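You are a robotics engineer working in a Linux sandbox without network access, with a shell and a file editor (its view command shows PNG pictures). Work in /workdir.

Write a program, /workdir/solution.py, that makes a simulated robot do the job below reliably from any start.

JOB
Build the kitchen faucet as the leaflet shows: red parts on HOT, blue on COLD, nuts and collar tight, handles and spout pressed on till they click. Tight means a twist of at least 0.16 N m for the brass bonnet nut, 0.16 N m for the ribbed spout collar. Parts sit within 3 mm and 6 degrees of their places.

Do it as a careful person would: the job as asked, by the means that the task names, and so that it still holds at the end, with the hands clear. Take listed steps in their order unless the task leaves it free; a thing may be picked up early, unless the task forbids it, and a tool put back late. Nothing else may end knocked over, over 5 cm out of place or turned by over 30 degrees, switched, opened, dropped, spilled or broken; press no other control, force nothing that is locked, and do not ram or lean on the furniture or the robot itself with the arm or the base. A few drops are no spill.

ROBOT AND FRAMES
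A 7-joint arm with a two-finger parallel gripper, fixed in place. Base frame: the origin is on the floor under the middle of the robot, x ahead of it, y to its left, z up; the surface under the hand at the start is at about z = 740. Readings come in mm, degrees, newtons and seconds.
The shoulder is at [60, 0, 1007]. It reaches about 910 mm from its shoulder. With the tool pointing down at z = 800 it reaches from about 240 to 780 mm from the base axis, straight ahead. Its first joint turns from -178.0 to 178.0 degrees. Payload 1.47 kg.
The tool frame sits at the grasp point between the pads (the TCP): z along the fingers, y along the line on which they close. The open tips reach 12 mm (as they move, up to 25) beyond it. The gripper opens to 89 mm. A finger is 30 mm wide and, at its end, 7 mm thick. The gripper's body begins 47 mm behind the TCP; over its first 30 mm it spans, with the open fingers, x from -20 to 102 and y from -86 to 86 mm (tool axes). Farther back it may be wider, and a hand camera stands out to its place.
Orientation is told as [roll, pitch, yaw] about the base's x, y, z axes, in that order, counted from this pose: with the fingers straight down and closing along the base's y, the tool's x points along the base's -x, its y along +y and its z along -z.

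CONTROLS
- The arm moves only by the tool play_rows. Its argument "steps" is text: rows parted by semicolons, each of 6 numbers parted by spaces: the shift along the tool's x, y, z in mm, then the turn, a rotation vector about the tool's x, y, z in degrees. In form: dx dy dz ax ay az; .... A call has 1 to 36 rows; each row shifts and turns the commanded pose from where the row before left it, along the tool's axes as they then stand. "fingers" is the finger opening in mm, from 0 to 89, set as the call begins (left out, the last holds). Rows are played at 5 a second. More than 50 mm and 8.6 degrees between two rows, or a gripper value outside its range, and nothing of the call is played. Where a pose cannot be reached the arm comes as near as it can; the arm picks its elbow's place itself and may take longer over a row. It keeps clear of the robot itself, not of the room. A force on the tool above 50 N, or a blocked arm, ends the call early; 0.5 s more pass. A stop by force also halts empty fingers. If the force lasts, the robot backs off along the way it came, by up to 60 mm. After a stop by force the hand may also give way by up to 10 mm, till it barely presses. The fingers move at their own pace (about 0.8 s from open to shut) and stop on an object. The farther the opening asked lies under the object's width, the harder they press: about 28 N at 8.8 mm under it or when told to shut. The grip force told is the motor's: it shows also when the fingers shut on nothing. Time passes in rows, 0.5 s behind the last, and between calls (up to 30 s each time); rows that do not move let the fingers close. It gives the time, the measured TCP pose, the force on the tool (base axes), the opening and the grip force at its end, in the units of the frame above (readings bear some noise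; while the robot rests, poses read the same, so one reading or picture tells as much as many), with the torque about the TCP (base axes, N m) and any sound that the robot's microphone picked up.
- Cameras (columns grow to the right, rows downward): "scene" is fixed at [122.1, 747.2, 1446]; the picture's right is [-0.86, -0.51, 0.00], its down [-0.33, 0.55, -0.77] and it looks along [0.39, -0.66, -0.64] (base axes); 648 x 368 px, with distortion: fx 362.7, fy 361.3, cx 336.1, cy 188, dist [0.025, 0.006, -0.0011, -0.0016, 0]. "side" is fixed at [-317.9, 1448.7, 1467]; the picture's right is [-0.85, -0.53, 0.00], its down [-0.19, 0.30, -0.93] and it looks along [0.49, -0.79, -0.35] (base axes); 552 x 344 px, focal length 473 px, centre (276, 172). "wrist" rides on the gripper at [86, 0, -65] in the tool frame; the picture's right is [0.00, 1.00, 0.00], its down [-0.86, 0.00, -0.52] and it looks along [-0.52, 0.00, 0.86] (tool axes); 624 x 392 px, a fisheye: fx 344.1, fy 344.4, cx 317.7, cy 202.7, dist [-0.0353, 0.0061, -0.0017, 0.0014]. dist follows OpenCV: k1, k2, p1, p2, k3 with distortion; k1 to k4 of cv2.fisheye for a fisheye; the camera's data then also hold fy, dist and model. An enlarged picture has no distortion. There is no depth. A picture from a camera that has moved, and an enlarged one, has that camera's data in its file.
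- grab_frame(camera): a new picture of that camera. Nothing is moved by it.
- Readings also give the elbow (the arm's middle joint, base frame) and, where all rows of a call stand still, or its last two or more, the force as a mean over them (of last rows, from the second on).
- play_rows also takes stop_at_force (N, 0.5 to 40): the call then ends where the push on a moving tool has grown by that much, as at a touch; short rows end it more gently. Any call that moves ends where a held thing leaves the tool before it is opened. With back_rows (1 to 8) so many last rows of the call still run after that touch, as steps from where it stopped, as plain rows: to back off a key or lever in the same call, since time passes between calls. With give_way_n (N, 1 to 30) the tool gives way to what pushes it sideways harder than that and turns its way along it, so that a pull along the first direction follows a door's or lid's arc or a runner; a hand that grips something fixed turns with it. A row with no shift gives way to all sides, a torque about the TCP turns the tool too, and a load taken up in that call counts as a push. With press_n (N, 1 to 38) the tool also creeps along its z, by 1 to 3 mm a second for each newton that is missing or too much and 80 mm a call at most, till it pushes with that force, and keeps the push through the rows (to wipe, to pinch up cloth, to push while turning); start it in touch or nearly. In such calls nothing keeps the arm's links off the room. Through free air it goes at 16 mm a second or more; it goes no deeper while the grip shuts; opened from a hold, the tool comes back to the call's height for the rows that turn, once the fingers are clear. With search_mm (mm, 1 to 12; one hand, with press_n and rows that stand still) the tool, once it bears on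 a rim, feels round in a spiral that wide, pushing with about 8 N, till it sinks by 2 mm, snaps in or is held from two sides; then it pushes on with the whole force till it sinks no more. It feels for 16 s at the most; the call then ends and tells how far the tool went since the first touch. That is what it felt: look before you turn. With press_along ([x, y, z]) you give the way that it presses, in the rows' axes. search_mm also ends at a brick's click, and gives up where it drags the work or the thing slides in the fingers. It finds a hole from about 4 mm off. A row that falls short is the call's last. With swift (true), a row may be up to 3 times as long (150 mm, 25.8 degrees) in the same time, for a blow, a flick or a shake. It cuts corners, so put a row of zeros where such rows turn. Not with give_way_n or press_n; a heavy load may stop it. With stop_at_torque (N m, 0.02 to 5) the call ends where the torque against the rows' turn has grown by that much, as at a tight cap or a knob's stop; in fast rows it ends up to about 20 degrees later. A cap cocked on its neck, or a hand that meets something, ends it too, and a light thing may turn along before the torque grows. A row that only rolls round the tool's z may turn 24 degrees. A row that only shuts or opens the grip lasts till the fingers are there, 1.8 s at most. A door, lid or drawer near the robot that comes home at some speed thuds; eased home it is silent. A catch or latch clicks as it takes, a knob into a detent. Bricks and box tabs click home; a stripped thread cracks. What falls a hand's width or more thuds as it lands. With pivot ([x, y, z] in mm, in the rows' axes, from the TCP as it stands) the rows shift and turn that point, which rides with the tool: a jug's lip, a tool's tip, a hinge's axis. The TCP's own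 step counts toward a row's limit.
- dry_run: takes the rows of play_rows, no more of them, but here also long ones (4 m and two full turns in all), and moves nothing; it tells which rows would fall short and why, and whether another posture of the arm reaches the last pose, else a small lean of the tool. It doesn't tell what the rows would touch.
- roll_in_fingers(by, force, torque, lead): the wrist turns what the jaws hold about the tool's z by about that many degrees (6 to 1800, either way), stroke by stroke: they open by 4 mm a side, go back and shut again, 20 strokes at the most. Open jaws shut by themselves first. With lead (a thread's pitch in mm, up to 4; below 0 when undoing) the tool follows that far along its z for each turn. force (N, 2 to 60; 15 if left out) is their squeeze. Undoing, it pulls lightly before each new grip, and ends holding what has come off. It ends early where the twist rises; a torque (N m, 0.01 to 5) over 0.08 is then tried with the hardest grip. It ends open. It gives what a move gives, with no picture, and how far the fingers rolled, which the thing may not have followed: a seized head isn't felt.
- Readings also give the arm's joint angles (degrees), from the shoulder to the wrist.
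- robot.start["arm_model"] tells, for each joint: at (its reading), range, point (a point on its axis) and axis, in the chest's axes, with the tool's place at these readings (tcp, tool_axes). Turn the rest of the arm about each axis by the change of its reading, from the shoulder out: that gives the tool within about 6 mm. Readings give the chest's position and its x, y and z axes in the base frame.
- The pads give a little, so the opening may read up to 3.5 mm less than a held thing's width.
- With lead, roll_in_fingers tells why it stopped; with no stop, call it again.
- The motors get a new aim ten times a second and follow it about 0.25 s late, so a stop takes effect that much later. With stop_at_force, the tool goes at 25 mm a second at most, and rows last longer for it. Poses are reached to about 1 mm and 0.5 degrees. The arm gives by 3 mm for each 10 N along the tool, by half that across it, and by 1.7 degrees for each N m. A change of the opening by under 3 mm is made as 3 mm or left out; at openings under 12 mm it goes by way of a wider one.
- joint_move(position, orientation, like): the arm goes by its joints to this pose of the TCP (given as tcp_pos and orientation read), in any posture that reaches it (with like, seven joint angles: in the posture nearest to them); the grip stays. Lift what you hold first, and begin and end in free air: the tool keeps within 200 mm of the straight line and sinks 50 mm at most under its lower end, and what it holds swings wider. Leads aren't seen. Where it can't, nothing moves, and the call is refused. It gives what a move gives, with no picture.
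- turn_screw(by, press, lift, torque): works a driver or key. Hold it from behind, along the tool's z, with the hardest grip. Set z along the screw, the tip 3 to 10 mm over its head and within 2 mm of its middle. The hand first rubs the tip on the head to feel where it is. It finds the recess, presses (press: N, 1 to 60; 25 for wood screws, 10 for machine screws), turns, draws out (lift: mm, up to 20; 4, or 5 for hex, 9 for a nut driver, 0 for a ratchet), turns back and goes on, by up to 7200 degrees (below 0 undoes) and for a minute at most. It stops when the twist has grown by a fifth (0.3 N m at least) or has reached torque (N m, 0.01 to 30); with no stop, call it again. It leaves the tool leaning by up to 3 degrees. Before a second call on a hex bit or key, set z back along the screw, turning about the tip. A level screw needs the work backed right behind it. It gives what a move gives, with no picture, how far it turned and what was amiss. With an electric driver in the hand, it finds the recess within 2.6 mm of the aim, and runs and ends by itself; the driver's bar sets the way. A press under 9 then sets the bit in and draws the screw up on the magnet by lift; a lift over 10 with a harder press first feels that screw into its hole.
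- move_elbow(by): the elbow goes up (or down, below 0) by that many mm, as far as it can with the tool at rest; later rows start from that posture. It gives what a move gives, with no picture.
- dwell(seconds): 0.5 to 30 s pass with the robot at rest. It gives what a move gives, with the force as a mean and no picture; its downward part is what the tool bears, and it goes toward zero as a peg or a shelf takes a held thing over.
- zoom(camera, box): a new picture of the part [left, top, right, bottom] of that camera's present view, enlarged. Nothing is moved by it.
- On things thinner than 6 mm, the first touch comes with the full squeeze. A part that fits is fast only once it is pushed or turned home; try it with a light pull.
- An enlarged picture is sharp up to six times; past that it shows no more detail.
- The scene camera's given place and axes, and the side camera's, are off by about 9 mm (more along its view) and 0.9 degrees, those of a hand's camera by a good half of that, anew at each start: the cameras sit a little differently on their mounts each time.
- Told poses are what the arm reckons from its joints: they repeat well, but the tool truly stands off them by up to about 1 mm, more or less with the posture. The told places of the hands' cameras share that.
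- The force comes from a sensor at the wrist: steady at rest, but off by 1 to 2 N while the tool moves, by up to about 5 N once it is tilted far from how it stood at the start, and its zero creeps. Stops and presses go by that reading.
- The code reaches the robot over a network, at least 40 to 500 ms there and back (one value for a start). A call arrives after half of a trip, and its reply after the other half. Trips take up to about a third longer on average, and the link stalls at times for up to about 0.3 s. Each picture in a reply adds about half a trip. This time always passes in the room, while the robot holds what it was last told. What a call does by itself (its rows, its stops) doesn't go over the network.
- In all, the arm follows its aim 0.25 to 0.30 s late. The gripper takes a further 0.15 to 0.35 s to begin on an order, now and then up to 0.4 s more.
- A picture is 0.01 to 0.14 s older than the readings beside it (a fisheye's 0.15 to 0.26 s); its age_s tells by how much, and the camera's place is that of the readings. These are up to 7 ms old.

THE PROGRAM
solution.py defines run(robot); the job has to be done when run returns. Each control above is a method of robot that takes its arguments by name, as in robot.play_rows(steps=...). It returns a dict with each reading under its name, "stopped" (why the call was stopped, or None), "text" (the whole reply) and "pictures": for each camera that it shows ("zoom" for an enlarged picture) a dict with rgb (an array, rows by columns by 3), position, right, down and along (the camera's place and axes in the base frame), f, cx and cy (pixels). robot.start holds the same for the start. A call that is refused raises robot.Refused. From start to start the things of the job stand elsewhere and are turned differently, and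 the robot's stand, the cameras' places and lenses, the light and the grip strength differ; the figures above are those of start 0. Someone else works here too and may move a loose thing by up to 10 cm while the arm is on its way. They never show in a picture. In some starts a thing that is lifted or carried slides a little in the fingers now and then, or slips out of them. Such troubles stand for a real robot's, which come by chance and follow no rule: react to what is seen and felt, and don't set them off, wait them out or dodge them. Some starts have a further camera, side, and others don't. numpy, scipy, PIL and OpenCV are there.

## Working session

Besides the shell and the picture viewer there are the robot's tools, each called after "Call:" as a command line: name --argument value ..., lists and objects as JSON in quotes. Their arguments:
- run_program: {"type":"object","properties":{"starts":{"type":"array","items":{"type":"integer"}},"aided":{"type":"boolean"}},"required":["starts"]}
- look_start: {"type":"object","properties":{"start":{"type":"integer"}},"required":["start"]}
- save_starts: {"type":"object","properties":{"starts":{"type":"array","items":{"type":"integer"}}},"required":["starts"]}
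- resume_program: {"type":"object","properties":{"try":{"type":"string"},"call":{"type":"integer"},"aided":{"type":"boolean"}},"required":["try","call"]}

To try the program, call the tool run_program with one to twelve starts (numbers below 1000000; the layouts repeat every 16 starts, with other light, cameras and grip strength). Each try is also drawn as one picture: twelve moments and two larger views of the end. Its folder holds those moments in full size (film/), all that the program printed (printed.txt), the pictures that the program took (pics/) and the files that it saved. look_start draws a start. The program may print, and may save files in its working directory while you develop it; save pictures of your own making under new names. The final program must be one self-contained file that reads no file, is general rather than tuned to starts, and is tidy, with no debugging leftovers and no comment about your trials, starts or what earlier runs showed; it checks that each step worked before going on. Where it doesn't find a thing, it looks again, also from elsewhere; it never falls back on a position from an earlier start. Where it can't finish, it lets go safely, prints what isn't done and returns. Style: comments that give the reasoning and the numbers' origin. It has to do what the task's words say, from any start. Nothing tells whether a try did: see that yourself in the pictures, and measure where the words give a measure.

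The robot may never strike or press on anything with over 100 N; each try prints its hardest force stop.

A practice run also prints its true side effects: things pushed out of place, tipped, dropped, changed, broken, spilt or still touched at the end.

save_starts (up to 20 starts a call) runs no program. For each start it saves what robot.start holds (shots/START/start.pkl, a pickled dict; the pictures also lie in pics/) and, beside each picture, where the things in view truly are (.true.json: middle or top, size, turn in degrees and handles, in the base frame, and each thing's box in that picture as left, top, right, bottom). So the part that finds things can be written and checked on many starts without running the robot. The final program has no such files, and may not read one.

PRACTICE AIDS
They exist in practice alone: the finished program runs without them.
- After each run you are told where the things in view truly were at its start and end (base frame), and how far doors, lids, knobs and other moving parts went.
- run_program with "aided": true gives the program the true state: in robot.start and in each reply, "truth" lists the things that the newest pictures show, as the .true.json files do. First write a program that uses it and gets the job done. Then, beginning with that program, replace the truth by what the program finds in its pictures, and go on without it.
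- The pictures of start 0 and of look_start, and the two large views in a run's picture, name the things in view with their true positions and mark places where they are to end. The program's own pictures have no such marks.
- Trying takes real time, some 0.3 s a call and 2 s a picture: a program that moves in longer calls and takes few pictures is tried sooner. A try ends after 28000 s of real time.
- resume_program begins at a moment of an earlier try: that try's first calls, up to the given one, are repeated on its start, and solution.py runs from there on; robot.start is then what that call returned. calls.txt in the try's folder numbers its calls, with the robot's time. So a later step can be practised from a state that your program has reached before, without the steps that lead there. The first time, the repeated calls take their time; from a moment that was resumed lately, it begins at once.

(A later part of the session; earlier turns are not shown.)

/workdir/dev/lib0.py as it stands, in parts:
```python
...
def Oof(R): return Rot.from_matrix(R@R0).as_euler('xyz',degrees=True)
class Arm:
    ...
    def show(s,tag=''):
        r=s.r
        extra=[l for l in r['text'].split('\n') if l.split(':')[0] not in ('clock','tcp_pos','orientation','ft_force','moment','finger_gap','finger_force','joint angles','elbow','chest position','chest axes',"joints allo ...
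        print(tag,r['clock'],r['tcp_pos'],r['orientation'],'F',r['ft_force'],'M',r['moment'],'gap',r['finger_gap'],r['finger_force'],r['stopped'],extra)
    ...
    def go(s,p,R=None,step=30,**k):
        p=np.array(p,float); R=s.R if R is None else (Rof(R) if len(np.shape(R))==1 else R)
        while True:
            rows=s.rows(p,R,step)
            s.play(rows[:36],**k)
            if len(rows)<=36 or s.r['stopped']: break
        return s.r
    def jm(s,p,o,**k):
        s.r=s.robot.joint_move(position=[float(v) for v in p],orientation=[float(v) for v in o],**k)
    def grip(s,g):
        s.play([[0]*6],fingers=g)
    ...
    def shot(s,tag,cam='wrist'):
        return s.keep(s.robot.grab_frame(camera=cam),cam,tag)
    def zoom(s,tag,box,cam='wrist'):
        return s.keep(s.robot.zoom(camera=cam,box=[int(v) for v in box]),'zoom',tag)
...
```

Call:
run_program --starts '[11]' --aided true

```text
start 11: the program ran to its end; ended at 32 s after 30 calls; force stops 0; side effects: none; picture: runs/005_start11/film.png
truly, at the start (base frame, mm): chrome deck plate middle [415.0, 186.0, 746.0], turned -91.0 degrees; red valve cartridge middle [515.0, -146.0, 771.0], turned -110.0 degrees; chrome bell cover middle [363.0, 388.0, 758.0], turned 148.0 degrees; blue valve cartridge middle [694.0, -133.0, 771.0], turned -164.0 degrees; chrome bell cover middle [603.0, 523.0, 758.0], turned 9.0 degrees; brass bonnet nut middle [635.0, 443.0, 747.0], turned -43.0 degrees; brass bonnet nut middle [391.0, 462.0, 747.0], turned -104.0 degrees; red cross handle middle [347.0, -141.0, 756.0], turned -161.0 degrees; blue cross handle middle [357.0, -10.0, 756.0], turned -125.0 degrees; ribbed spout collar middle [566.0, 395.0, 755.0], turned 140.0 degrees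; gooseneck spout middle [560.0, -122.0, 847.0], turned 0.0 degrees; steel panel cover middle [435.0, 667.0, 764.0], turned -90.0 degrees
truly, at the end (base frame, mm): chrome deck plate middle [415.0, 186.0, 746.0], turned -91.0 degrees; red valve cartridge middle [515.0, -146.0, 771.0], turned -110.0 degrees; chrome bell cover middle [363.0, 388.0, 758.0], turned 148.0 degrees; blue valve cartridge middle [694.0, -133.0, 771.0], turned -164.0 degrees; chrome bell cover middle [603.0, 523.0, 758.0], turned 9.0 degrees; brass bonnet nut middle [635.0, 443.0, 747.0], turned -43.0 degrees; brass bonnet nut middle [391.0, 462.0, 747.0], turned -104.0 degrees; red cross handle middle [347.0, -141.0, 756.0], turned -161.0 degrees; blue cross handle middle [357.0, -10.0, 756.0], turned -125.0 degrees; ribbed spout collar middle [566.0, 395.0, 755.0], turned 140.0 degrees; gooseneck spout middle [560.0, -122.0, 847.0], turned 0.0 degrees
 0.0 [393.3, 361.3, 1079.3] [0.0, 0.0, -0.1] F [0.0, 0.0, 0.0] M [0.0, 0.0, 0.0] gap 88.8 0.0 None []
deck_top 3.4 [523.8, 179.7, 1043.4] [0.0, 20.1, 0.1] F [0.4, 0.1, -1.1] M [-0.02, 0.09, 0.0] gap 88.8 0.1 None []
deck_top2 5.5 [600.0, 179.5, 929.9] [-0.3, 31.2, -0.2] F [0.5, 0.0, -0.6] M [0.0, 0.1, 0.02] gap 88.8 0.1 None []
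deck_top3 6.5 [598.2, 187.2, 929.6] [-0.2, 31.1, -0.3] F [0.3, 0.0, -0.1] M [0.0, 0.05, 0.0] gap 88.8 0.1 None ['out of reach, approached as far as the arm can: row 1 (row 1: the arm is stretched; short by 18.0 mm and 0.0 degrees)']
deck_front 9.1 [429.0, 179.8, 965.3] [0.2, -20.1, 0.0] F [-0.4, -0.3, -0.3] M [0.05, -0.08, 0.0] gap 88.8 0.1 None []
pipe_front 10.6 [491.5, 179.8, 936.2] [0.2, -19.9, 0.0] F [-0.3, -0.6, -0.1] M [0.07, -0.04, 0.03] gap 88.8 0.0 None []
pipe_front2 12.2 [491.5, 282.9, 936.4] [-0.4, -19.8, 0.0] F [-0.1, -0.2, -0.3] M [0.03, -0.06, 0.01] gap 88.8 0.0 None []
plate 14.2 [382.7, 185.5, 876.7] [0.1, -0.5, 0.3] F [0.1, -0.1, -0.3] M [0.02, 0.02, 0.0] gap 88.8 0.1 None []
nut 17.2 [374.4, 461.5, 853.2] [-0.2, 0.2, -0.3] F [0.6, -0.2, 0.1] M [0.05, 0.07, 0.0] gap 88.8 0.2 None []
bell 18.6 [345.0, 387.8, 862.7] [0.3, 0.0, 0.1] F [-0.1, -0.1, -0.4] M [0.01, -0.02, -0.01] gap 88.8 0.0 None []
collar 20.8 [530.3, 396.5, 860.7] [-0.3, -10.0, 0.2] F [-0.1, 0.1, -0.6] M [0.01, -0.01, 0.0] gap 88.8 0.1 None []
handle 26.2 [338.1, -8.7, 863.7] [0.2, -0.1, 0.0] F [0.1, -0.2, -0.1] M [0.03, 0.01, -0.01] gap 88.8 0.0 None []
handle_top 28.2 [398.2, -10.5, 877.9] [-0.1, 31.4, -0.4] F [0.2, -0.1, -0.3] M [0.01, 0.05, -0.02] gap 88.8 0.1 None []
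cart 30.6 [384.2, -145.6, 927.0] [0.1, -19.9, 0.1] F [-0.4, -0.2, -0.3] M [0.03, -0.07, 0.01] gap 88.8 0.1 None []
spout 32.0 [359.9, -121.9, 1005.2] [-0.2, -30.2, 0.0] F [-0.2, -0.4, -0.4] M [0.07, -0.06, 0.03] gap 88.8 0.0 None []
```

```bash
cd /workdir; ls runs/005_start11; cat > dev/mont.py <<'E'
import sys,pickle,numpy as np
from PIL import Image,ImageDraw
def load(f):
    if f.endswith('.pkl'): return Image.fromarray(np.asarray(pickle.load(open(f,'rb'))['rgb']).astype('uint8'))
    return Image.open(f).convert('RGB')
def mont(ims,cols,w,out,labels=None,rot=0):
    ims=[(load(i) if isinstance(i,str) else (Image.fromarray(i) if isinstance(i,np.ndarray) else i)) for i in ims]
    ims=[i.rotate(rot).resize((w,int(i.size[1]*w/i.size[0])),Image.LANCZOS) for i in ims]
    h=max(i.size[1] for i in ims); rows=(len(ims)+cols-1)//cols
    M=Image.new('RGB',(w*cols,h*rows))
    for k,i in enumerate(ims):
        if labels: ImageDraw.Draw(i).text((3,3),str(labels[k]),fill=(255,255,0),stroke_width=1,stroke_fill=(0,0,0))
        M.paste(i,((k%cols)*w,(k//cols)*h))
    M.save(out)
if __name__=='__main__':
    cols,w,rot=map(int,sys.argv[1:4]); fs=sys.argv[4:]
    mont(fs,cols,w,'/tmp/a.png',[f.split('/')[-1] for f in fs],rot)
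E
cd runs/005_start11; find . -name "*.pkl" | head -3; d=$(dirname $(find . -name deck_top.pkl)); python3 ../../dev/mont.py 3 624 180 $d/{deck_top,deck_top2,deck_front,pipe_front,pipe_front2,plate}.pkl; cp /tmp/a.png /tmp/b.png;  python3 ../../dev/mont.py 4 480 180 $d/{nut,bell,collar,handle,handle_top,cart,spout}.pkl
```

```text
bell.pkl
calls.txt
cart.pkl
collar.pkl
deck_front.pkl
deck_top.pkl
deck_top2.pkl
deck_top3.pkl
film
film.png
handle.pkl
handle_top.pkl
nut.pkl
pics
pipe_front.pkl
pipe_front2.pkl
plate.pkl
printed.txt
solution.py
spout.pkl
./bell.pkl
./handle.pkl
./handle_top.pkl
```

View /tmp/b.png

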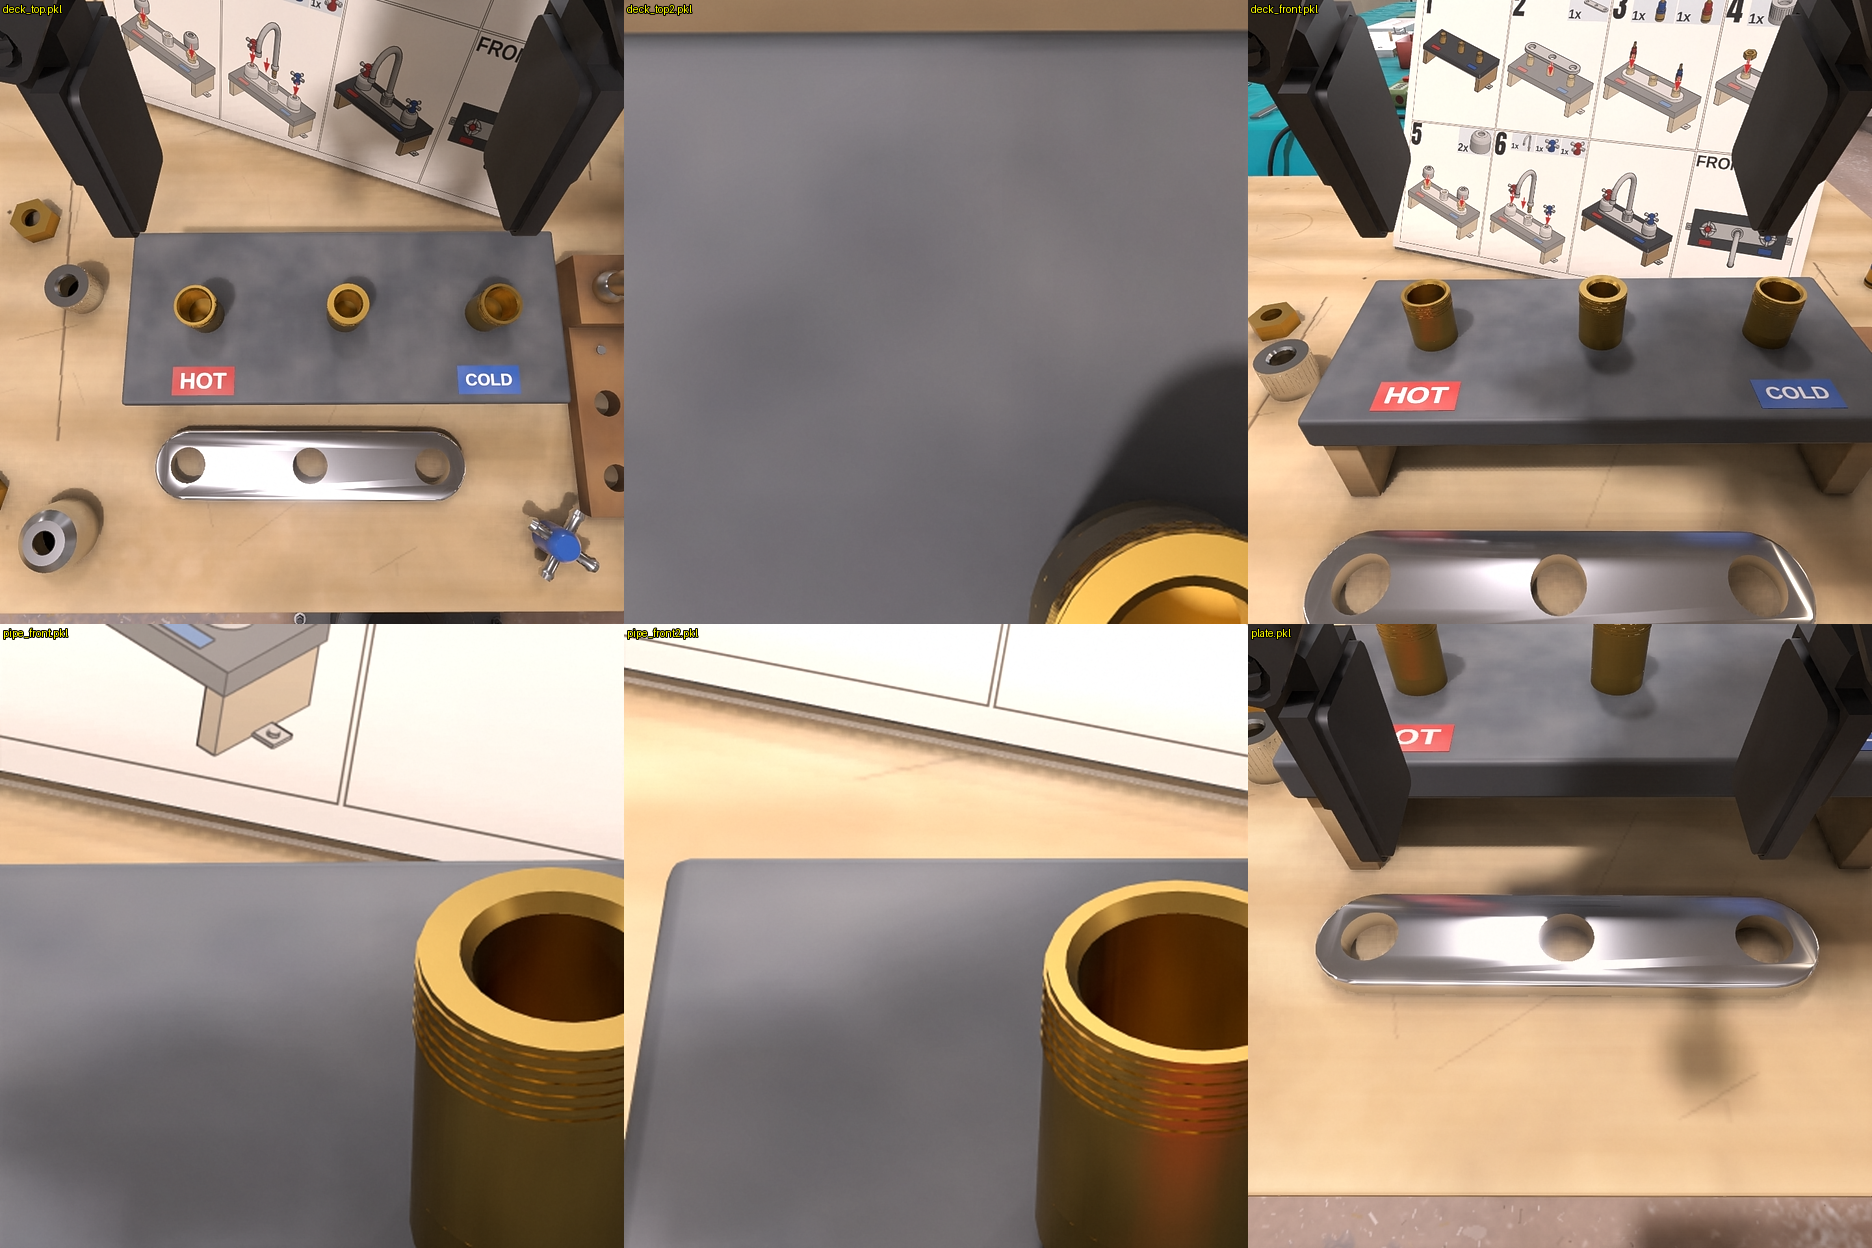

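View /tmp/a.png

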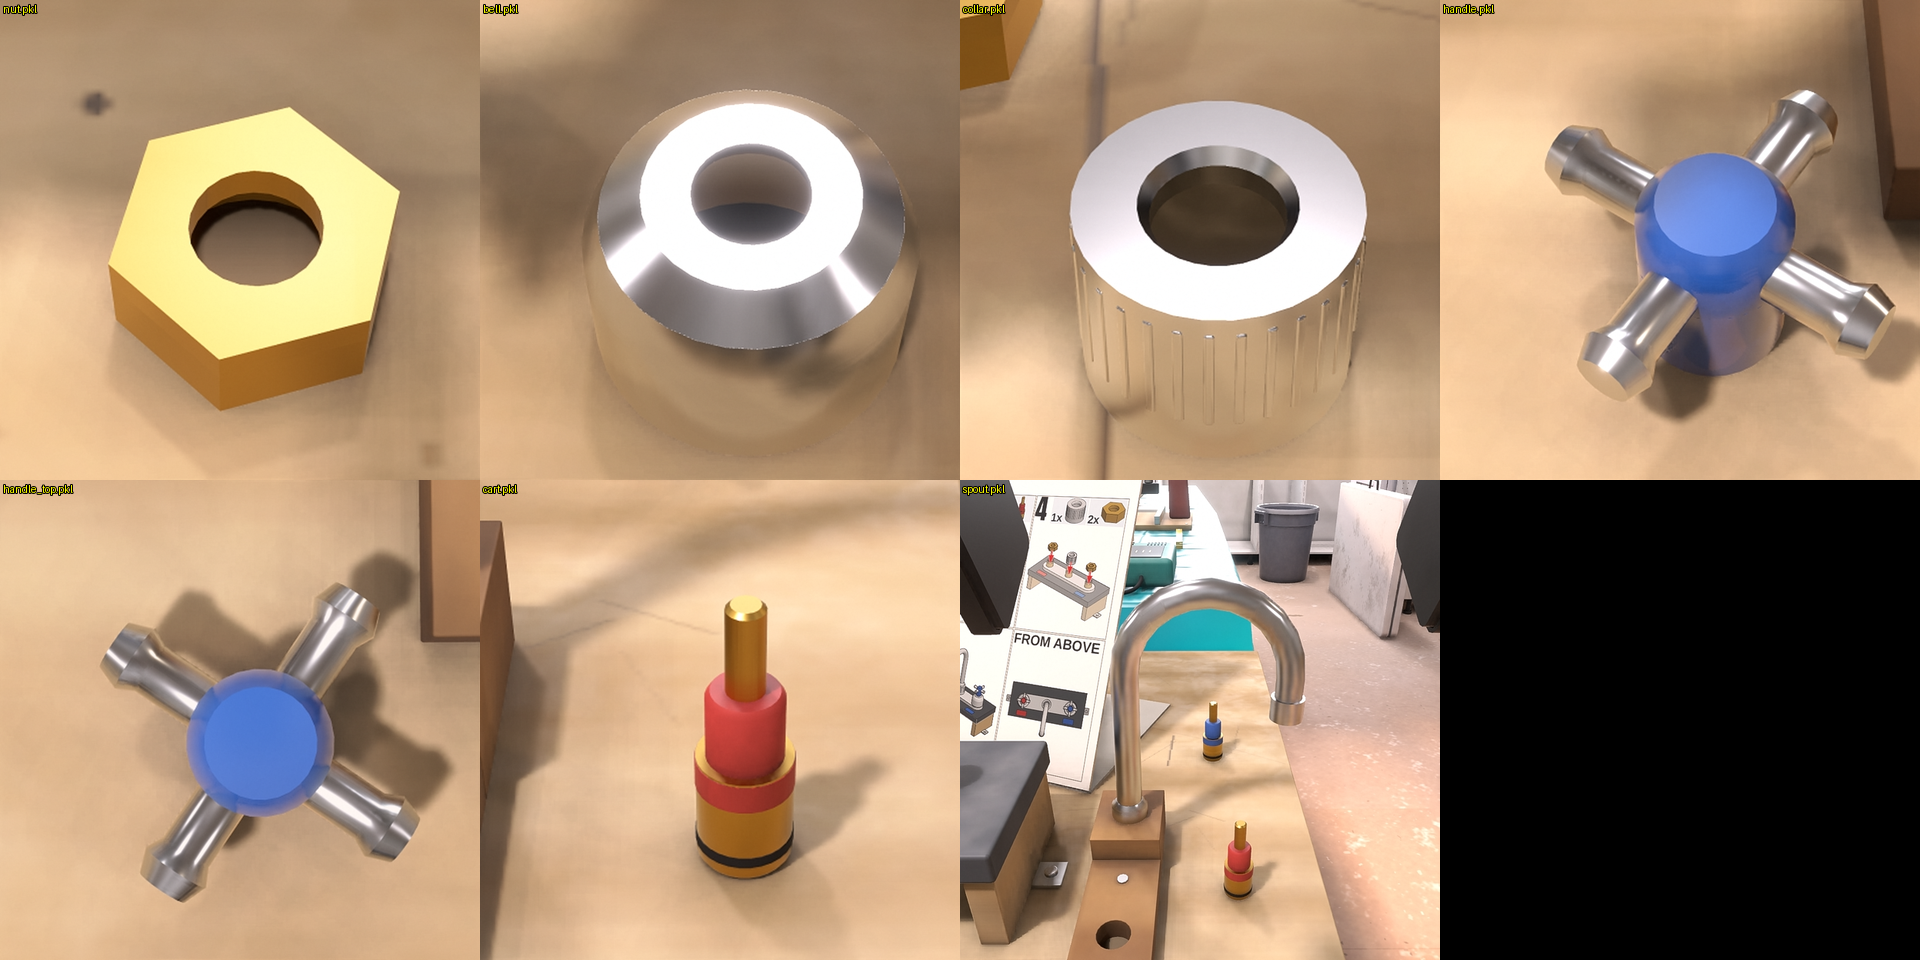

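```bash
cd /workdir
cat >> dev/lib0.py <<'E'
def pose(h,tilt=0,az=None):
    az=h if az is None else az
    R=Rot.from_euler('z',h,degrees=True).as_matrix()@np.diag([1.,-1,-1])
    ax=np.array([np.sin(np.radians(az)),-np.cos(np.radians(az)),0])
    return Rot.from_rotvec(np.radians(tilt)*ax).as_matrix()@R
def proj_nom(a,X):
    R=a.R; c=a.p+R@np.array([86,0,-65.]); A=R@np.array([[0,1,0],[-.8552,0,-.5183],[-.5183,0,.8552]]).T
    v=(np.atleast_2d(X)-c)@A; r=np.hypot(v[:,0],v[:,1])+1e-9; t=np.arctan2(r,v[:,2]); td=t*(1-.0353*t**2+.0061*t**4)
    return np.c_[317.7+344.1*td*v[:,0]/r,202.7+344.4*td*v[:,1]/r]
def boxof(a,pts,m=6):
    u=proj_nom(a,pts); lo=u.min(0)-m; hi=u.max(0)+m
    return [max(0,lo[0]),max(0,lo[1]),min(624,hi[0]),min(392,hi[1])]
def cube(c,h):
    return np.array(c)+np.array([[i,j,k] for i in(-1,1) for j in(-1,1) for k in(-1,1)])*np.array(h)
def view(a,X,d,R):
    al=R@np.array([-0.5183,0,0.8552]); a.go(np.array(X)-d*al-R@np.array([86,0,-65.]),R)
E
cat > dev/e2.py <<'E'
def run(robot):
    a=Arm(robot); a.show()
    a.jm([480,160,1100],Oof(pose(0,15)),like=[20,0,0,90,0,80,20]); a.show('jm'); print(a.r['joint angles'])
    C=np.array([545,160,835.])
    k=0
    for h,t,az,d in [(0,31,0,260),(0,10,0,260),(0,31,0,340),(45,20,30,260),(90,15,45,260),(90,31,90,260),(130,0,0,260),(90,0,0,300),(0,20,0,260),(-45,20,-10,260),(-90,15,-45,260),(-90,31,-90,260),(-130,0,0,260),(-130,20,0,260)]:
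        view(a,C,d,pose(h,t,az)); a.show(f'v{k}'); print(a.r['joint angles'])
        a.robot.dwell(seconds=.5)
        a.zoom(f'v{k}',boxof(a,cube(C,[30,125,15])))
        k+=1
    a.go([400,200,1000],pose(-120)); 
    for i,(h,g) in enumerate([(-110,89),(-110,40),(-110,0),(-20,0),(-20,89)]):
        a.go([400,200,1000],pose(h),fingers=g); a.grip(g); a.show('g')
        s=robot.start['pictures']['scene']; v=np.array([400,200,1080])-s['position']; u=[s['cx']+s['f']*(v@s['right'])/(v@s['along']),s['cy']+s['f']*(v@s['down'])/(v@s['along'])]
        a.zoom(f'g{i}',[max(0,u[0]-85),max(0,u[1]-85),u[0]+85,u[1]+85],'scene')
        a.shot(f'gw{i}')
        s=robot.start['pictures']['side']; v=np.array([400,200,1080])-s['position']; u=[s['cx']+s['f']*(v@s['right'])/(v@s['along']),s['cy']+s['f']*(v@s['down'])/(v@s['along'])]
        a.zoom(f'gs{i}',[max(0,u[0]-50),max(0,u[1]-50),u[0]+50,u[1]+50],'side')
E
cat dev/lib0.py dev/e2.py > solution.py
```

```text
(no output)
```

Call:
run_program --starts '[11]' --aided true

```text
start 11: the program ran to its end; ended at 63 s after 69 calls; force stops 0; side effects: none; picture: runs/006_start11/film.png
truly, at the start (base frame, mm): chrome deck plate middle [415.0, 186.0, 746.0], turned -91.0 degrees; red valve cartridge middle [515.0, -146.0, 771.0], turned -110.0 degrees; chrome bell cover middle [363.0, 388.0, 758.0], turned 148.0 degrees; blue valve cartridge middle [694.0, -133.0, 771.0], turned -164.0 degrees; chrome bell cover middle [603.0, 523.0, 758.0], turned 9.0 degrees; brass bonnet nut middle [635.0, 443.0, 747.0], turned -43.0 degrees; brass bonnet nut middle [391.0, 462.0, 747.0], turned -104.0 degrees; red cross handle middle [347.0, -141.0, 756.0], turned -161.0 degrees; blue cross handle middle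 [357.0, -10.0, 756.0], turned -125.0 degrees; ribbed spout collar middle [566.0, 395.0, 755.0], turned 140.0 degrees; gooseneck spout middle [560.0, -122.0, 847.0], turned 0.0 degrees; steel panel cover middle [435.0, 667.0, 764.0], turned -90.0 degrees
truly, at the end (base frame, mm): chrome deck plate middle [415.0, 186.0, 746.0], turned -91.0 degrees; red valve cartridge middle [515.0, -146.0, 771.0], turned -110.0 degrees; chrome bell cover middle [363.0, 388.0, 758.0], turned 148.0 degrees; blue valve cartridge middle [694.0, -133.0, 771.0], turned -164.0 degrees; chrome bell cover middle [603.0, 523.0, 758.0], turned 9.0 degrees; brass bonnet nut middle [635.0, 443.0, 747.0], turned -43.0 degrees; brass bonnet nut middle [391.0, 462.0, 747.0], turned -104.0 degrees; red cross handle middle [347.0, -141.0, 756.0], turned -161.0 degrees; blue cross handle middle [357.0, -10.0, 756.0], turned -125.0 degrees; ribbed spout collar middle [566.0, 395.0, 755.0], turned 140.0 degrees; gooseneck spout middle [560.0, -122.0, 847.0], turned 0.0 degrees; faucet leaflet middle [791.0, 146.0, 873.0], turned -110.0 degrees
-3.2, 131.8, -20.2, 42.5, 35.9]
v3 13.8 [530.0, 166.2, 999.7] [5.4, 19.1, -133.7] F [-0.5, -0.3, 0.0] M [0.05, -0.09, -0.01] gap 88.8 0.1 None []
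[39.9, -9.4, -21.0, 127.6, 0.9, 41.7, -27.3]
v4 17.1 [515.5, 179.0, 995.2] [10.9, 10.7, -89.4] F [-0.3, -0.1, -0.5] M [0.04, -0.06, -0.01] gap 88.8 0.0 None []
[43.9, -7.6, -23.9, 124.3, 4.3, 48.9, -72.3]
v5 19.7 [545.5, 121.2, 996.0] [-0.2, 31.1, -89.8] F [-0.2, 0.1, -0.1] M [0.0, -0.03, -0.01] gap 88.8 0.0 None []
[36.5, 4.5, -36.5, 112.0, 36.5, 69.1, -105.0]
v6 23.2 [514.2, 197.4, 992.0] [0.0, -0.2, -50.1] F [0.1, -0.1, -0.6] M [0.01, 0.01, -0.01] gap 88.8 0.1 None []
[48.3, 4.3, -25.6, 108.2, 1.8, 67.9, -107.7]
v7 26.2 [544.7, 229.2, 1026.4] [-0.1, -0.1, -90.3] F [0.1, -0.4, -0.1] M [0.07, 0.01, 0.0] gap 88.8 0.1 None []
[55.0, 13.5, -33.9, 92.9, 7.7, 76.1, -69.7]
v8 30.9 [536.3, 159.6, 998.8] [0.0, 19.9, -180.0] F [-0.4, -0.4, -0.6] M [0.07, -0.08, 0.0] gap 88.8 0.0 None []
[51.8, -8.6, -29.8, 125.9, -16.6, 44.0, 31.8]
v9 34.2 [524.2, 135.1, 997.4] [-12.0, 16.4, 133.5] F [-0.2, -0.4, -0.1] M [0.06, -0.05, 0.02] gap 88.8 0.0 None []
[47.9, -11.7, -26.9, 128.7, -21.6, 45.9, 78.5]
v10 37.4 [516.2, 141.2, 995.1] [-10.4, 10.4, 88.8] F [0.0, -0.7, -0.3] M [0.09, -0.03, 0.01] gap 88.8 0.0 None []
[44.5, -3.9, -21.0, 118.4, -17.2, 61.1, 121.6]
v11 40.2 [544.2, 199.4, 995.1] [-0.2, 31.2, 89.9] F [0.2, -0.6, -0.4] M [0.05, 0.01, -0.02] gap 88.8 0.1 None []
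[50.4, 23.7, -20.8, 85.0, -18.5, 89.0, 123.1]
v12 43.7 [514.0, 122.4, 992.4] [0.0, -0.2, 50.0] F [0.4, -0.2, -0.6] M [0.04, 0.04, -0.01] gap 88.8 0.1 None []
[42.2, -1.0, -27.0, 113.8, -0.3, 67.0, 145.3]
v13 46.1 [461.6, 122.8, 972.3] [-15.7, -12.8, 52.2] F [-0.1, -0.7, -0.5] M [0.1, -0.03, 0.02] gap 88.8 0.1 None []
[38.8, -23.5, -18.5, 144.1, -21.7, 41.0, 164.5]
g 50.6 [401.0, 199.8, 999.6] [0.2, 0.2, 70.1] F [0.4, -0.3, -0.1] M [0.04, 0.04, 0.0] gap 88.8 0.1 None ['mean force: [0.45, -0.26, -0.07]']
g 53.4 [400.1, 200.0, 1000.0] [-0.1, -0.2, 70.0] F [0.4, -0.7, -0.2] M [0.11, 0.05, 0.0] gap 39.6 0.0 None ['mean force: [0.45, -0.77, -0.18]']
g 56.0 [400.1, 200.0, 1000.0] [-0.1, -0.2, 70.0] F [0.5, -0.9, -0.2] M [0.15, 0.07, 0.0] gap 0.0 22.7 None ['mean force: [0.48, -0.79, -0.18]']
g 60.4 [399.8, 200.1, 999.9] [0.3, 0.0, 159.8] F [0.0, -0.2, -0.1] M [0.04, -0.01, 0.0] gap 0.0 22.9 None ['mean force: [0.04, -0.24, -0.09]']
g 63.0 [399.8, 200.1, 1000.1] [-0.1, 0.0, 160.0] F [0.2, 0.0, -0.2] M [0.0, 0.02, -0.01] gap 88.4 0.0 None ['mean force: [0.21, 0.04, -0.23]']
```

```bash
cd /workdir/runs/006_start11; head -8 printed.txt; python3 ../../dev/mont.py 5 380 0 g{0,1,2,3,4}.pkl gs{0,1,2,3,4}.pkl gw{0,1,2}.pkl; cp /tmp/a.png /tmp/b.png; python3 ../../dev/mont.py 5 300 0 v{0,1,2,3,4,5,6,7,8,9,10,11,12,13}.pkl
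```

```text
 0.0 [393.3, 361.3, 1079.3] [0.0, 0.0, -0.1] F [0.0, 0.0, 0.0] M [0.0, 0.0, 0.0] gap 88.8 0.0 None []
jm 4.0 [479.8, 159.9, 1099.7] [-0.1, 15.0, 180.0] F [-0.1, -0.2, -0.2] M [0.03, -0.03, 0.01] gap 88.8 0.0 None []
[31.7, -16.9, -6.9, 116.6, -8.9, 66.8, 27.4]
v0 5.4 [506.5, 160.3, 995.7] [0.1, 30.9, 180.0] F [-0.1, -0.4, 0.2] M [0.08, -0.01, 0.04] gap 88.8 0.1 None []
[25.4, -17.1, -2.9, 140.6, -25.1, 30.1, 41.5]
v1 7.8 [564.9, 159.7, 998.4] [0.0, 9.9, -180.0] F [0.2, -0.3, -0.1] M [0.05, 0.01, 0.0] gap 88.8 0.1 None []
[27.9, 3.4, -9.3, 110.4, -3.2, 56.9, 20.1]
v2 10.5 [506.1, 160.0, 1073.9] [0.0, 31.3, -180.0] F [-0.1, -0.3, 0.0] M [0.06, -0.04, 0.03] gap 88.8 0.2 None []
```

View /tmp/b.png

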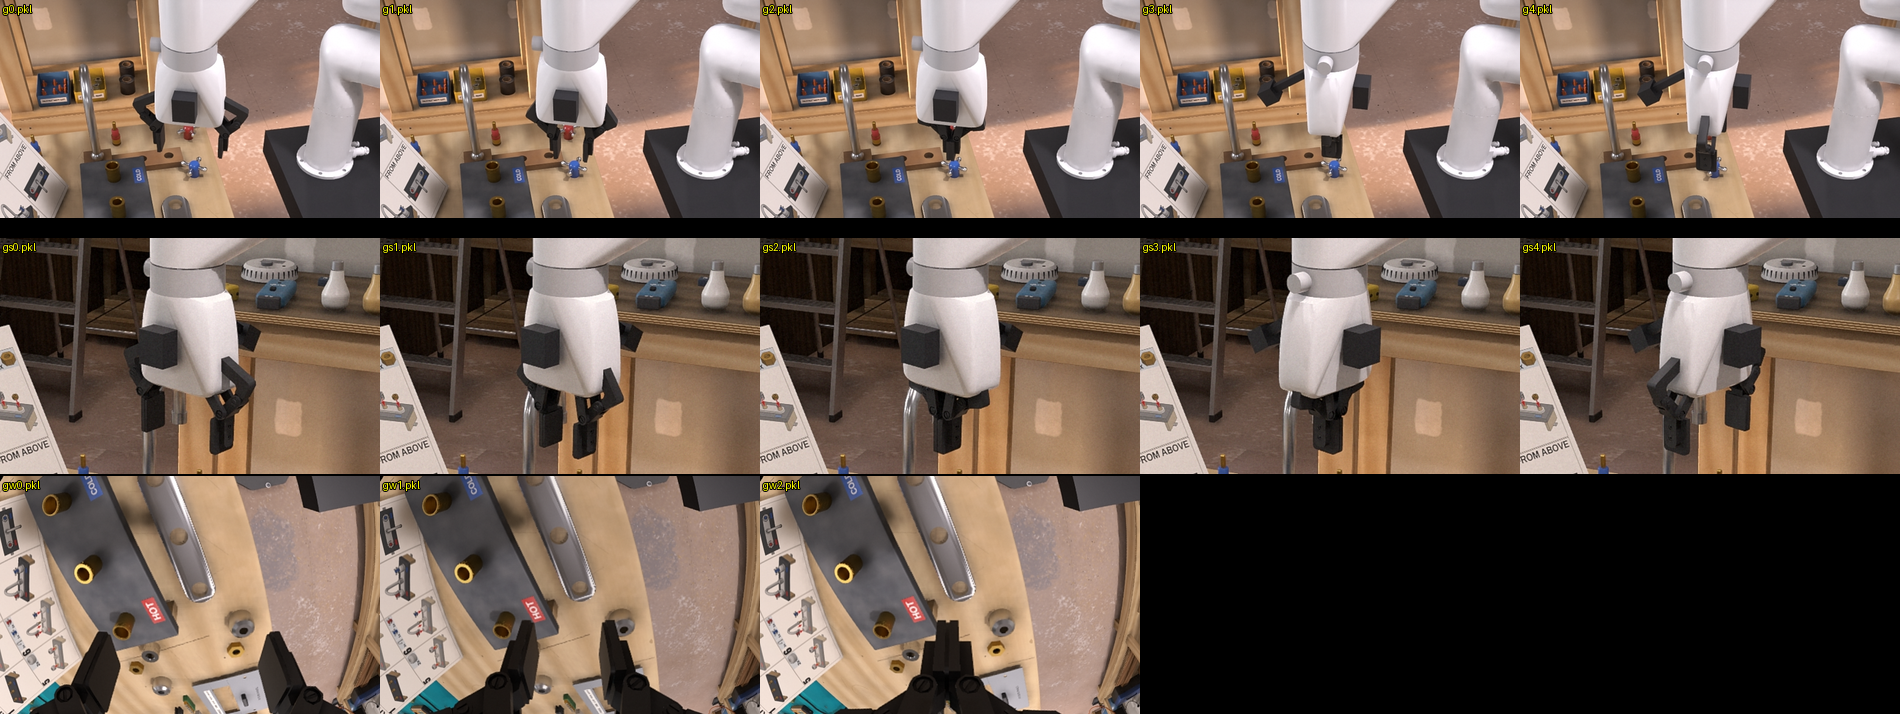

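View /tmp/a.png

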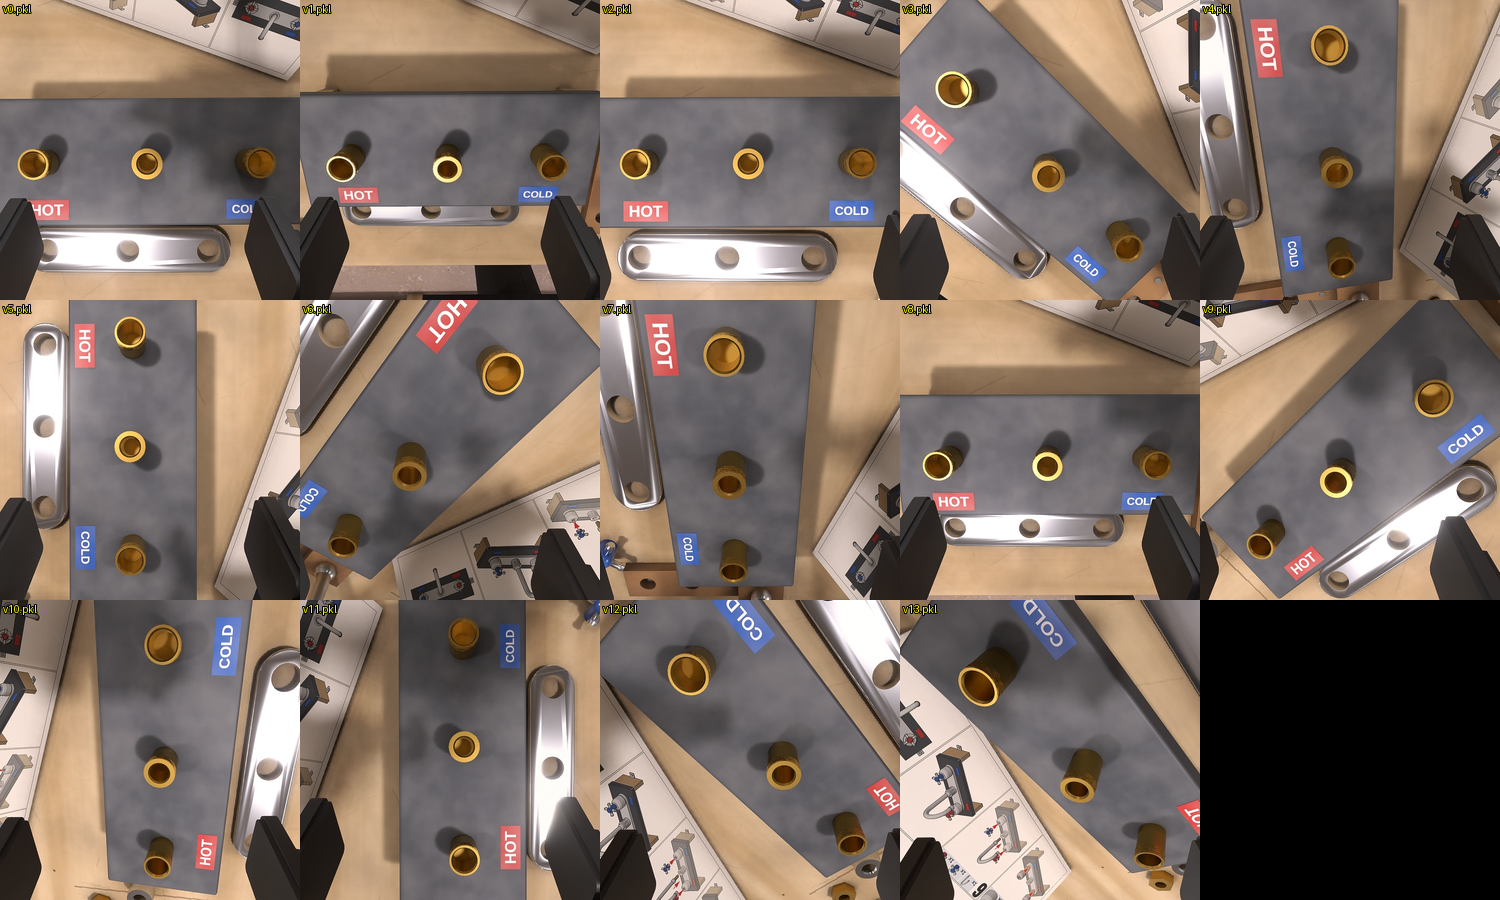

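```bash
cd /workdir; cat > dev/v0.py <<'E'
import numpy as np, cv2, pickle
from scipy.spatial.transform import Rotation as Rot
from scipy.optimize import least_squares
class View:
    def __init__(s,pic):
        s.pic=pic; s.rgb=np.asarray(pic['rgb']).astype(np.uint8)
        u,_,vt=np.linalg.svd(np.c_[pic['right'],pic['down'],pic['along']]); s.A0=u@vt; s.c0=np.array(pic['position'],float)
        s.f=np.array([pic['f'],pic.get('fy',pic['f'])]); s.pp=np.array([pic['cx'],pic['cy']]); s.model=pic.get('model'); s.dist=pic.get('dist')
        s.img=cv2.GaussianBlur(s.rgb.astype(np.float32),(0,0),0.8); s.mount(np.zeros(6)); s.off=np.zeros(2)
    def mount(s,m):
        s.c=s.c0+s.A0@m[:3]; s.A=s.A0@Rot.from_rotvec(np.radians(m[3:6])).as_matrix(); return s
    def project(s,X):
        v=(X-s.c)@s.A
        if s.model=='fisheye':
            r=np.hypot(v[...,0],v[...,1])+1e-9; t=np.arctan2(r,v[...,2]); k=s.dist; t2=t*t
            q=v[...,:2]*(t*(1+t2*(k[0]+t2*(k[1]+t2*(k[2]+t2*k[3]))))/r)[...,None]
        else: q=v[...,:2]/v[...,2:]
        return q*s.f+s.pp+s.off
    def ray(s,u):
        q=(np.array(u,float)-s.pp-s.off)/s.f; return np.concatenate([q,np.ones(q.shape[:-1]+(1,))],-1)@s.A.T
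    def at(s,u,z):
        d=s.ray(u); return s.c+d*((z-s.c[2])/d[...,2:])
    def rect(s,o,ex,ey,w,h,res):
        X=np.array(o)+np.arange(int(w/res))[None,:,None]*res*np.array(ex)+np.arange(int(h/res))[:,None,None]*res*np.array(ey)
        u=s.project(X).astype(np.float32); return cv2.remap(s.rgb,u[...,0],u[...,1],cv2.INTER_CUBIC)
def edges(v,P,T,rng):
    u=v.project(P); t=v.project(P+0.1*T)-u; t/=np.linalg.norm(t,axis=1)[:,None]+1e-12; n=np.c_[-t[:,1],t[:,0]]
    d=np.arange(-rng-1,rng+1.01,.5)
    q=(u[:,None]+d[None,:,None]*n[:,None]).astype(np.float32)
    pr=cv2.remap(v.img,q[...,0],q[...,1],cv2.INTER_CUBIC,borderMode=cv2.BORDER_REPLICATE)
    g=np.linalg.norm(pr[:,2:]-pr[:,:-2],axis=2); d=d[1:-1]
    pk=(g[:,1:-1]>=g[:,:-2])&(g[:,1:-1]>g[:,2:])
    k=np.argmax(pk*np.sqrt(g[:,1:-1])*np.exp(-.5*(d[1:-1]/rng/.7)**2),1)+1; i=np.arange(len(k))
    a,b,c=g[i,k-1],g[i,k],g[i,k+1]; off=d[k]+.25*(a-c)/np.minimum(a-2*b+c,-1e-6)
    h,w=v.rgb.shape[:2]
    ok=pk[i,k-1]&(b>3)&(u[:,0]>3)&(u[:,0]<w-4)&(u[:,1]>3)&(u[:,1]<h-4)
    return u+off[:,None]*n,n,ok*b/(b+10)
def circle(c,r,n=40):
    a=np.arange(n)*2*np.pi/n; e=np.c_[np.cos(a),np.sin(a),0*a]; return np.array(c)+r*e,np.c_[-e[:,1],e[:,0],0*a]
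def line(a,b,n):
    a,b=np.array(a,float),np.array(b,float); t=(np.arange(n)+.5)/n; return a+t[:,None]*(b-a),np.tile((b-a)/np.linalg.norm(b-a),(n,1))
def cat(l): return np.vstack([x[0] for x in l]),np.vstack([x[1] for x in l])
def rectangle(c,hx,hy,n=10):
    k=[np.array(c)+[i*hx,j*hy,0] for i,j in((1,1),(-1,1),(-1,-1),(1,-1))]; return cat([line(k[i],k[(i+1)%4],n) for i in range(4)])
def Rz(a): return Rot.from_euler('z',a,degrees=True).as_matrix()
def draw(v,P,scale=1,col=(0,255,0),im=None):
    im=cv2.resize(v.rgb,None,fx=scale,fy=scale,interpolation=cv2.INTER_CUBIC) if im is None else im
    for u in v.project(P): cv2.circle(im,tuple(int(x) for x in np.round(((u+.5)*scale-.5)*16)),12,col,-1,cv2.LINE_AA,4)
    return im
E
cat > /tmp/c1.py <<'E'
import sys; sys.path.insert(0,'/workdir/dev')
from v0 import *; from mont import mont
np.set_printoptions(precision=2,suppress=True,linewidth=200)
V=[View(pickle.load(open(f'/workdir/runs/006_start11/v{k}.pkl','rb'))) for k in range(14)]
obs=[]
for i,v in enumerate(V):
    r,g,b=v.rgb.astype(float).transpose(2,0,1)
    for j,m in enumerate([(r>1.7*g)&(b>.75*g)&(r>100),(b>1.5*r)&(b>100)]):
        n,l,st,ce=cv2.connectedComponentsWithStats(m.astype('uint8')); k=1+np.argmax(st[1:,4])
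        if (i,j) in [(0,0),(0,1),(6,0),(6,1),(8,1),(12,0),(12,1),(13,0),(13,1)]: continue
        M=cv2.moments(cv2.convexHull(np.argwhere(l==k)[:,::-1].astype('int32'))); obs.append((i,j,np.array([M['m10'],M['m01']])/M['m00']))
def res(x):
    for v in V: v.mount(x[:6])
    return np.concatenate([V[i].project(x[6+3*j:9+3*j])-u for i,j,u in obs])
s=least_squares(res,np.r_[np.zeros(6),500,260,800,500,60,800],loss='soft_l1'); print(s.x, res(s.x).std())
im=V[2].rect([620,330,s.x[8]],[0,-1,0],[-1,0,0],340,170,.25)
im2=V[2].rect([570,290,s.x[8]+36],[0,-1,0],[-1,0,0],340,50,.25)
cv2.imwrite('/tmp/a.png',np.vstack([im,im2])[...,::-1])
E
python3 /tmp/c1.py
```

```text
[  3.73   3.89  -7.25  -0.08  -0.12   0.75 482.32 260.63 819.89 480.17  57.5  819.37] 0.4746880021229931
```

View /tmp/a.png

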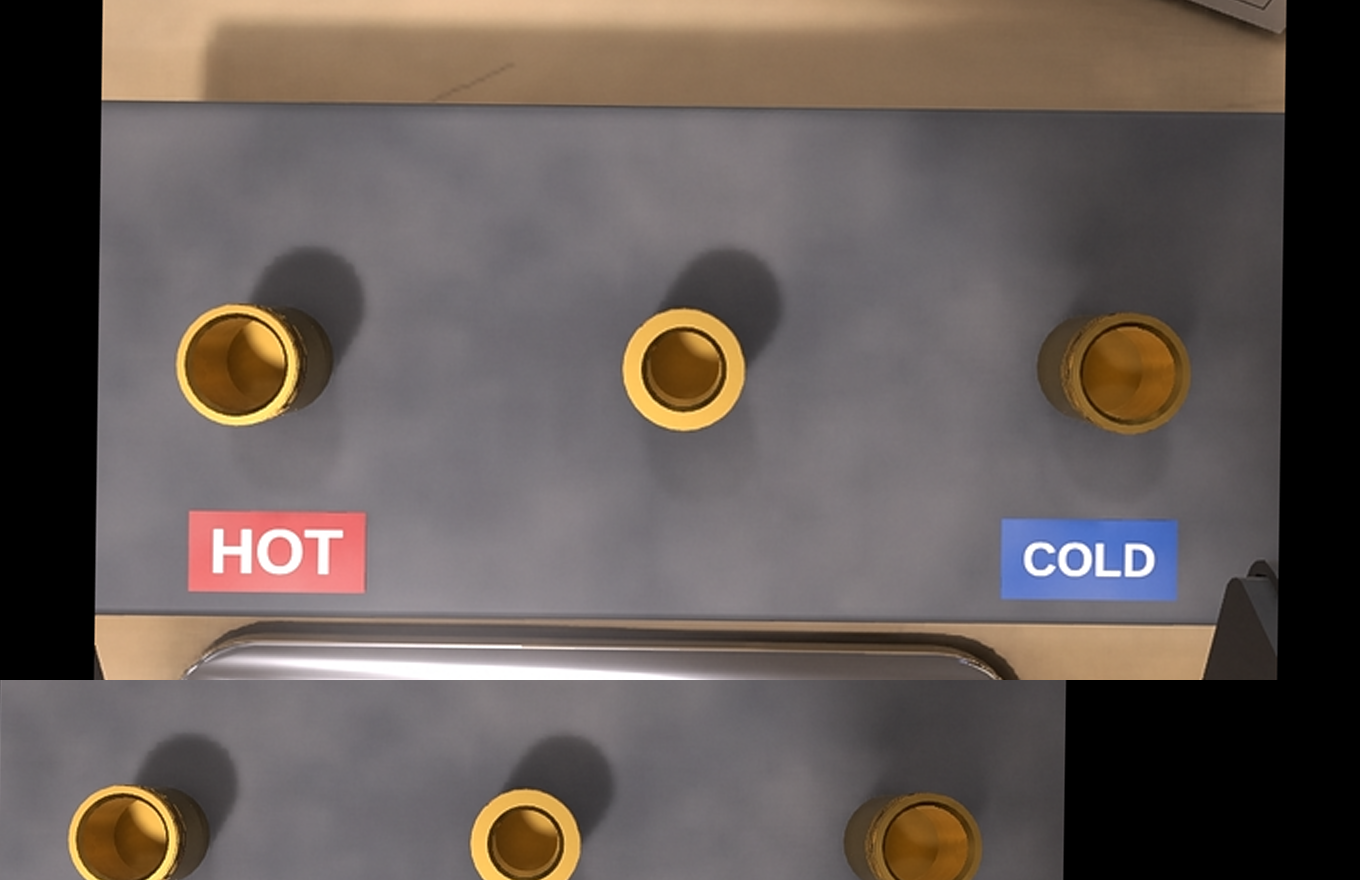

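```bash
cd /workdir; cat > /tmp/c2.py <<'E'
import sys; sys.path.insert(0,'/workdir/dev')
from v0 import *; from mont import mont
np.set_printoptions(precision=2,suppress=True,linewidth=200)
V=[View(pickle.load(open(f'/workdir/runs/006_start11/v{k}.pkl','rb'))) for k in range(14)]
names='lx ly lhx lhy py h1 h2 ro ri1 ri2'.split()
def model(x):
    lx,ly,lhx,lhy,py,h1,h2,ro,ri1,ri2=x[10:20]
    P,T=cat([rectangle([lx,s*ly,0],lhx,lhy) for s in(1,-1)]+[circle([0,s*py,h1],r) for s in (1,-1) for r in (ro,ri1)]+[circle([0,0,h2],r) for r in (ro,ri2)])
    R=Rz(x[9]); return P@R.T+x[6:9],T@R.T
x=np.r_[3.73,3.89,-7.25,-.08,-.12,.75,527.5,158.7,819.6,-.6,-46,101.6,10,22,101.6,32,36,13.7,11.8,9.3]
for rng in (4,3,2,2,1.5):
    P,T=model(x); ob=[edges(v.mount(x[:6]),P,T,rng) for v in V]
    def res(x):
        P,T=model(x); return np.concatenate([w*((v.mount(x[:6]).project(P)-u)*n).sum(1) for v,(u,n,w) in zip(V,ob)])
    s=least_squares(res,x,loss='cauchy',f_scale=.5); x=s.x
print(x[:10],dict(zip(names,x[10:].round(2))),np.median(abs(res(x))))
# per-view residual shift
for v in V:
    P,T=model(x); u,n,w=edges(v,P,T,2); r=((u-v.project(P))*n).sum(1)
    s=least_squares(lambda d:w*(r-n@d),[0,0],loss='cauchy',f_scale=.3); print((s.x*np.linalg.norm(v.c-x[6:9])/v.f[0]),end=' ')
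np.save('/tmp/x11.npy',x)
E
python3 /tmp/c2.py
cat > /tmp/c3.py <<'E'
import sys; sys.path.insert(0,'/workdir/dev')
from v0 import *; from mont import mont
x=np.load('/tmp/x11.npy')
def L(n): return View(pickle.load(open(f'/workdir/runs/005_start11/{n}.pkl','rb'))).mount(x[:6])
def side(n,c,w,h,res):
    v=L(n); d=np.array(c)-v.c; d[2]=0; d/=np.linalg.norm(d); ex=np.array([d[1],-d[0],0]); im=v.rect(np.array(c)-ex*w/2+[0,0,h],ex,[0,0,-1],w,h+10,res)
    return im
def grid(im,res,st,x0,y0,sy):
    im=im.copy()
    for k in range(0,im.shape[1]):
        if abs((k*res+x0)/st-round((k*res+x0)/st))*st<res/2: im[::4,k]=(0,255,0); cv2.putText(im,'%d'%round(k*res+x0),(k+2,10),0,.35,(0,0,0))
    for k in range(0,im.shape[0]):
        y=y0+sy*k*res
        if abs(y/st-round(y/st))*st<res/2: im[k,::4]=(0,255,0); cv2.putText(im,'%d'%round(y),(2,k-2),0,.35,(0,0,0))
    return im
ims=[grid(side('cart',[515,-146,740],50,80,.12),.12,10,-25,80,-1),grid(side('spout',[528,-67,740],300,260,.4)[:,200:],.4,20,-70,260,-1)]
v=L('deck_top'); R=Rz(x[9])
ims.append(grid(v.rect(x[6:9]+R@[100,200,0],R@[0,-1,0],R@[-1,0,0],400,200,.55),.55,20,-200,100,-1))
H=max(i.shape[0] for i in ims); cv2.imwrite('/tmp/a.png',np.hstack([np.pad(i,((0,H-i.shape[0]),(0,0),(0,0))) for i in ims])[...,::-1])
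E
python3 /tmp/c3.py
```

```text
[  3.46   3.3   -9.41  -0.17  -0.04   0.19 529.15 158.47 821.63   0.  ] {'lx': np.float64(-48.06), 'ly': np.float64(101.69), 'lhx': np.float64(10.03), 'lhy': np.float64(22.04), 'py': np.float64(101.65), 'h1': np.float64(33.38), 'h2': np.float64(35.47), 'ro': np.float64(13.67), 'ri1': np.float64(11.72), 'ri2': np.float64(9.61)} 0.19730987108864928
[-0.13 -0.05] [-0.19  0.19] [0.04 0.01] [-0.05  0.11] [-0.02  0.05] [ 0.16 -0.13] [-0.17 -0.02] [ 0.15 -0.03] [ 0.24 -0.  ] [-0.12 -0.12] [0.06 0.09] [0.22 0.04] [-0.13  0.11] [-0.15 -0.1 ] 
```

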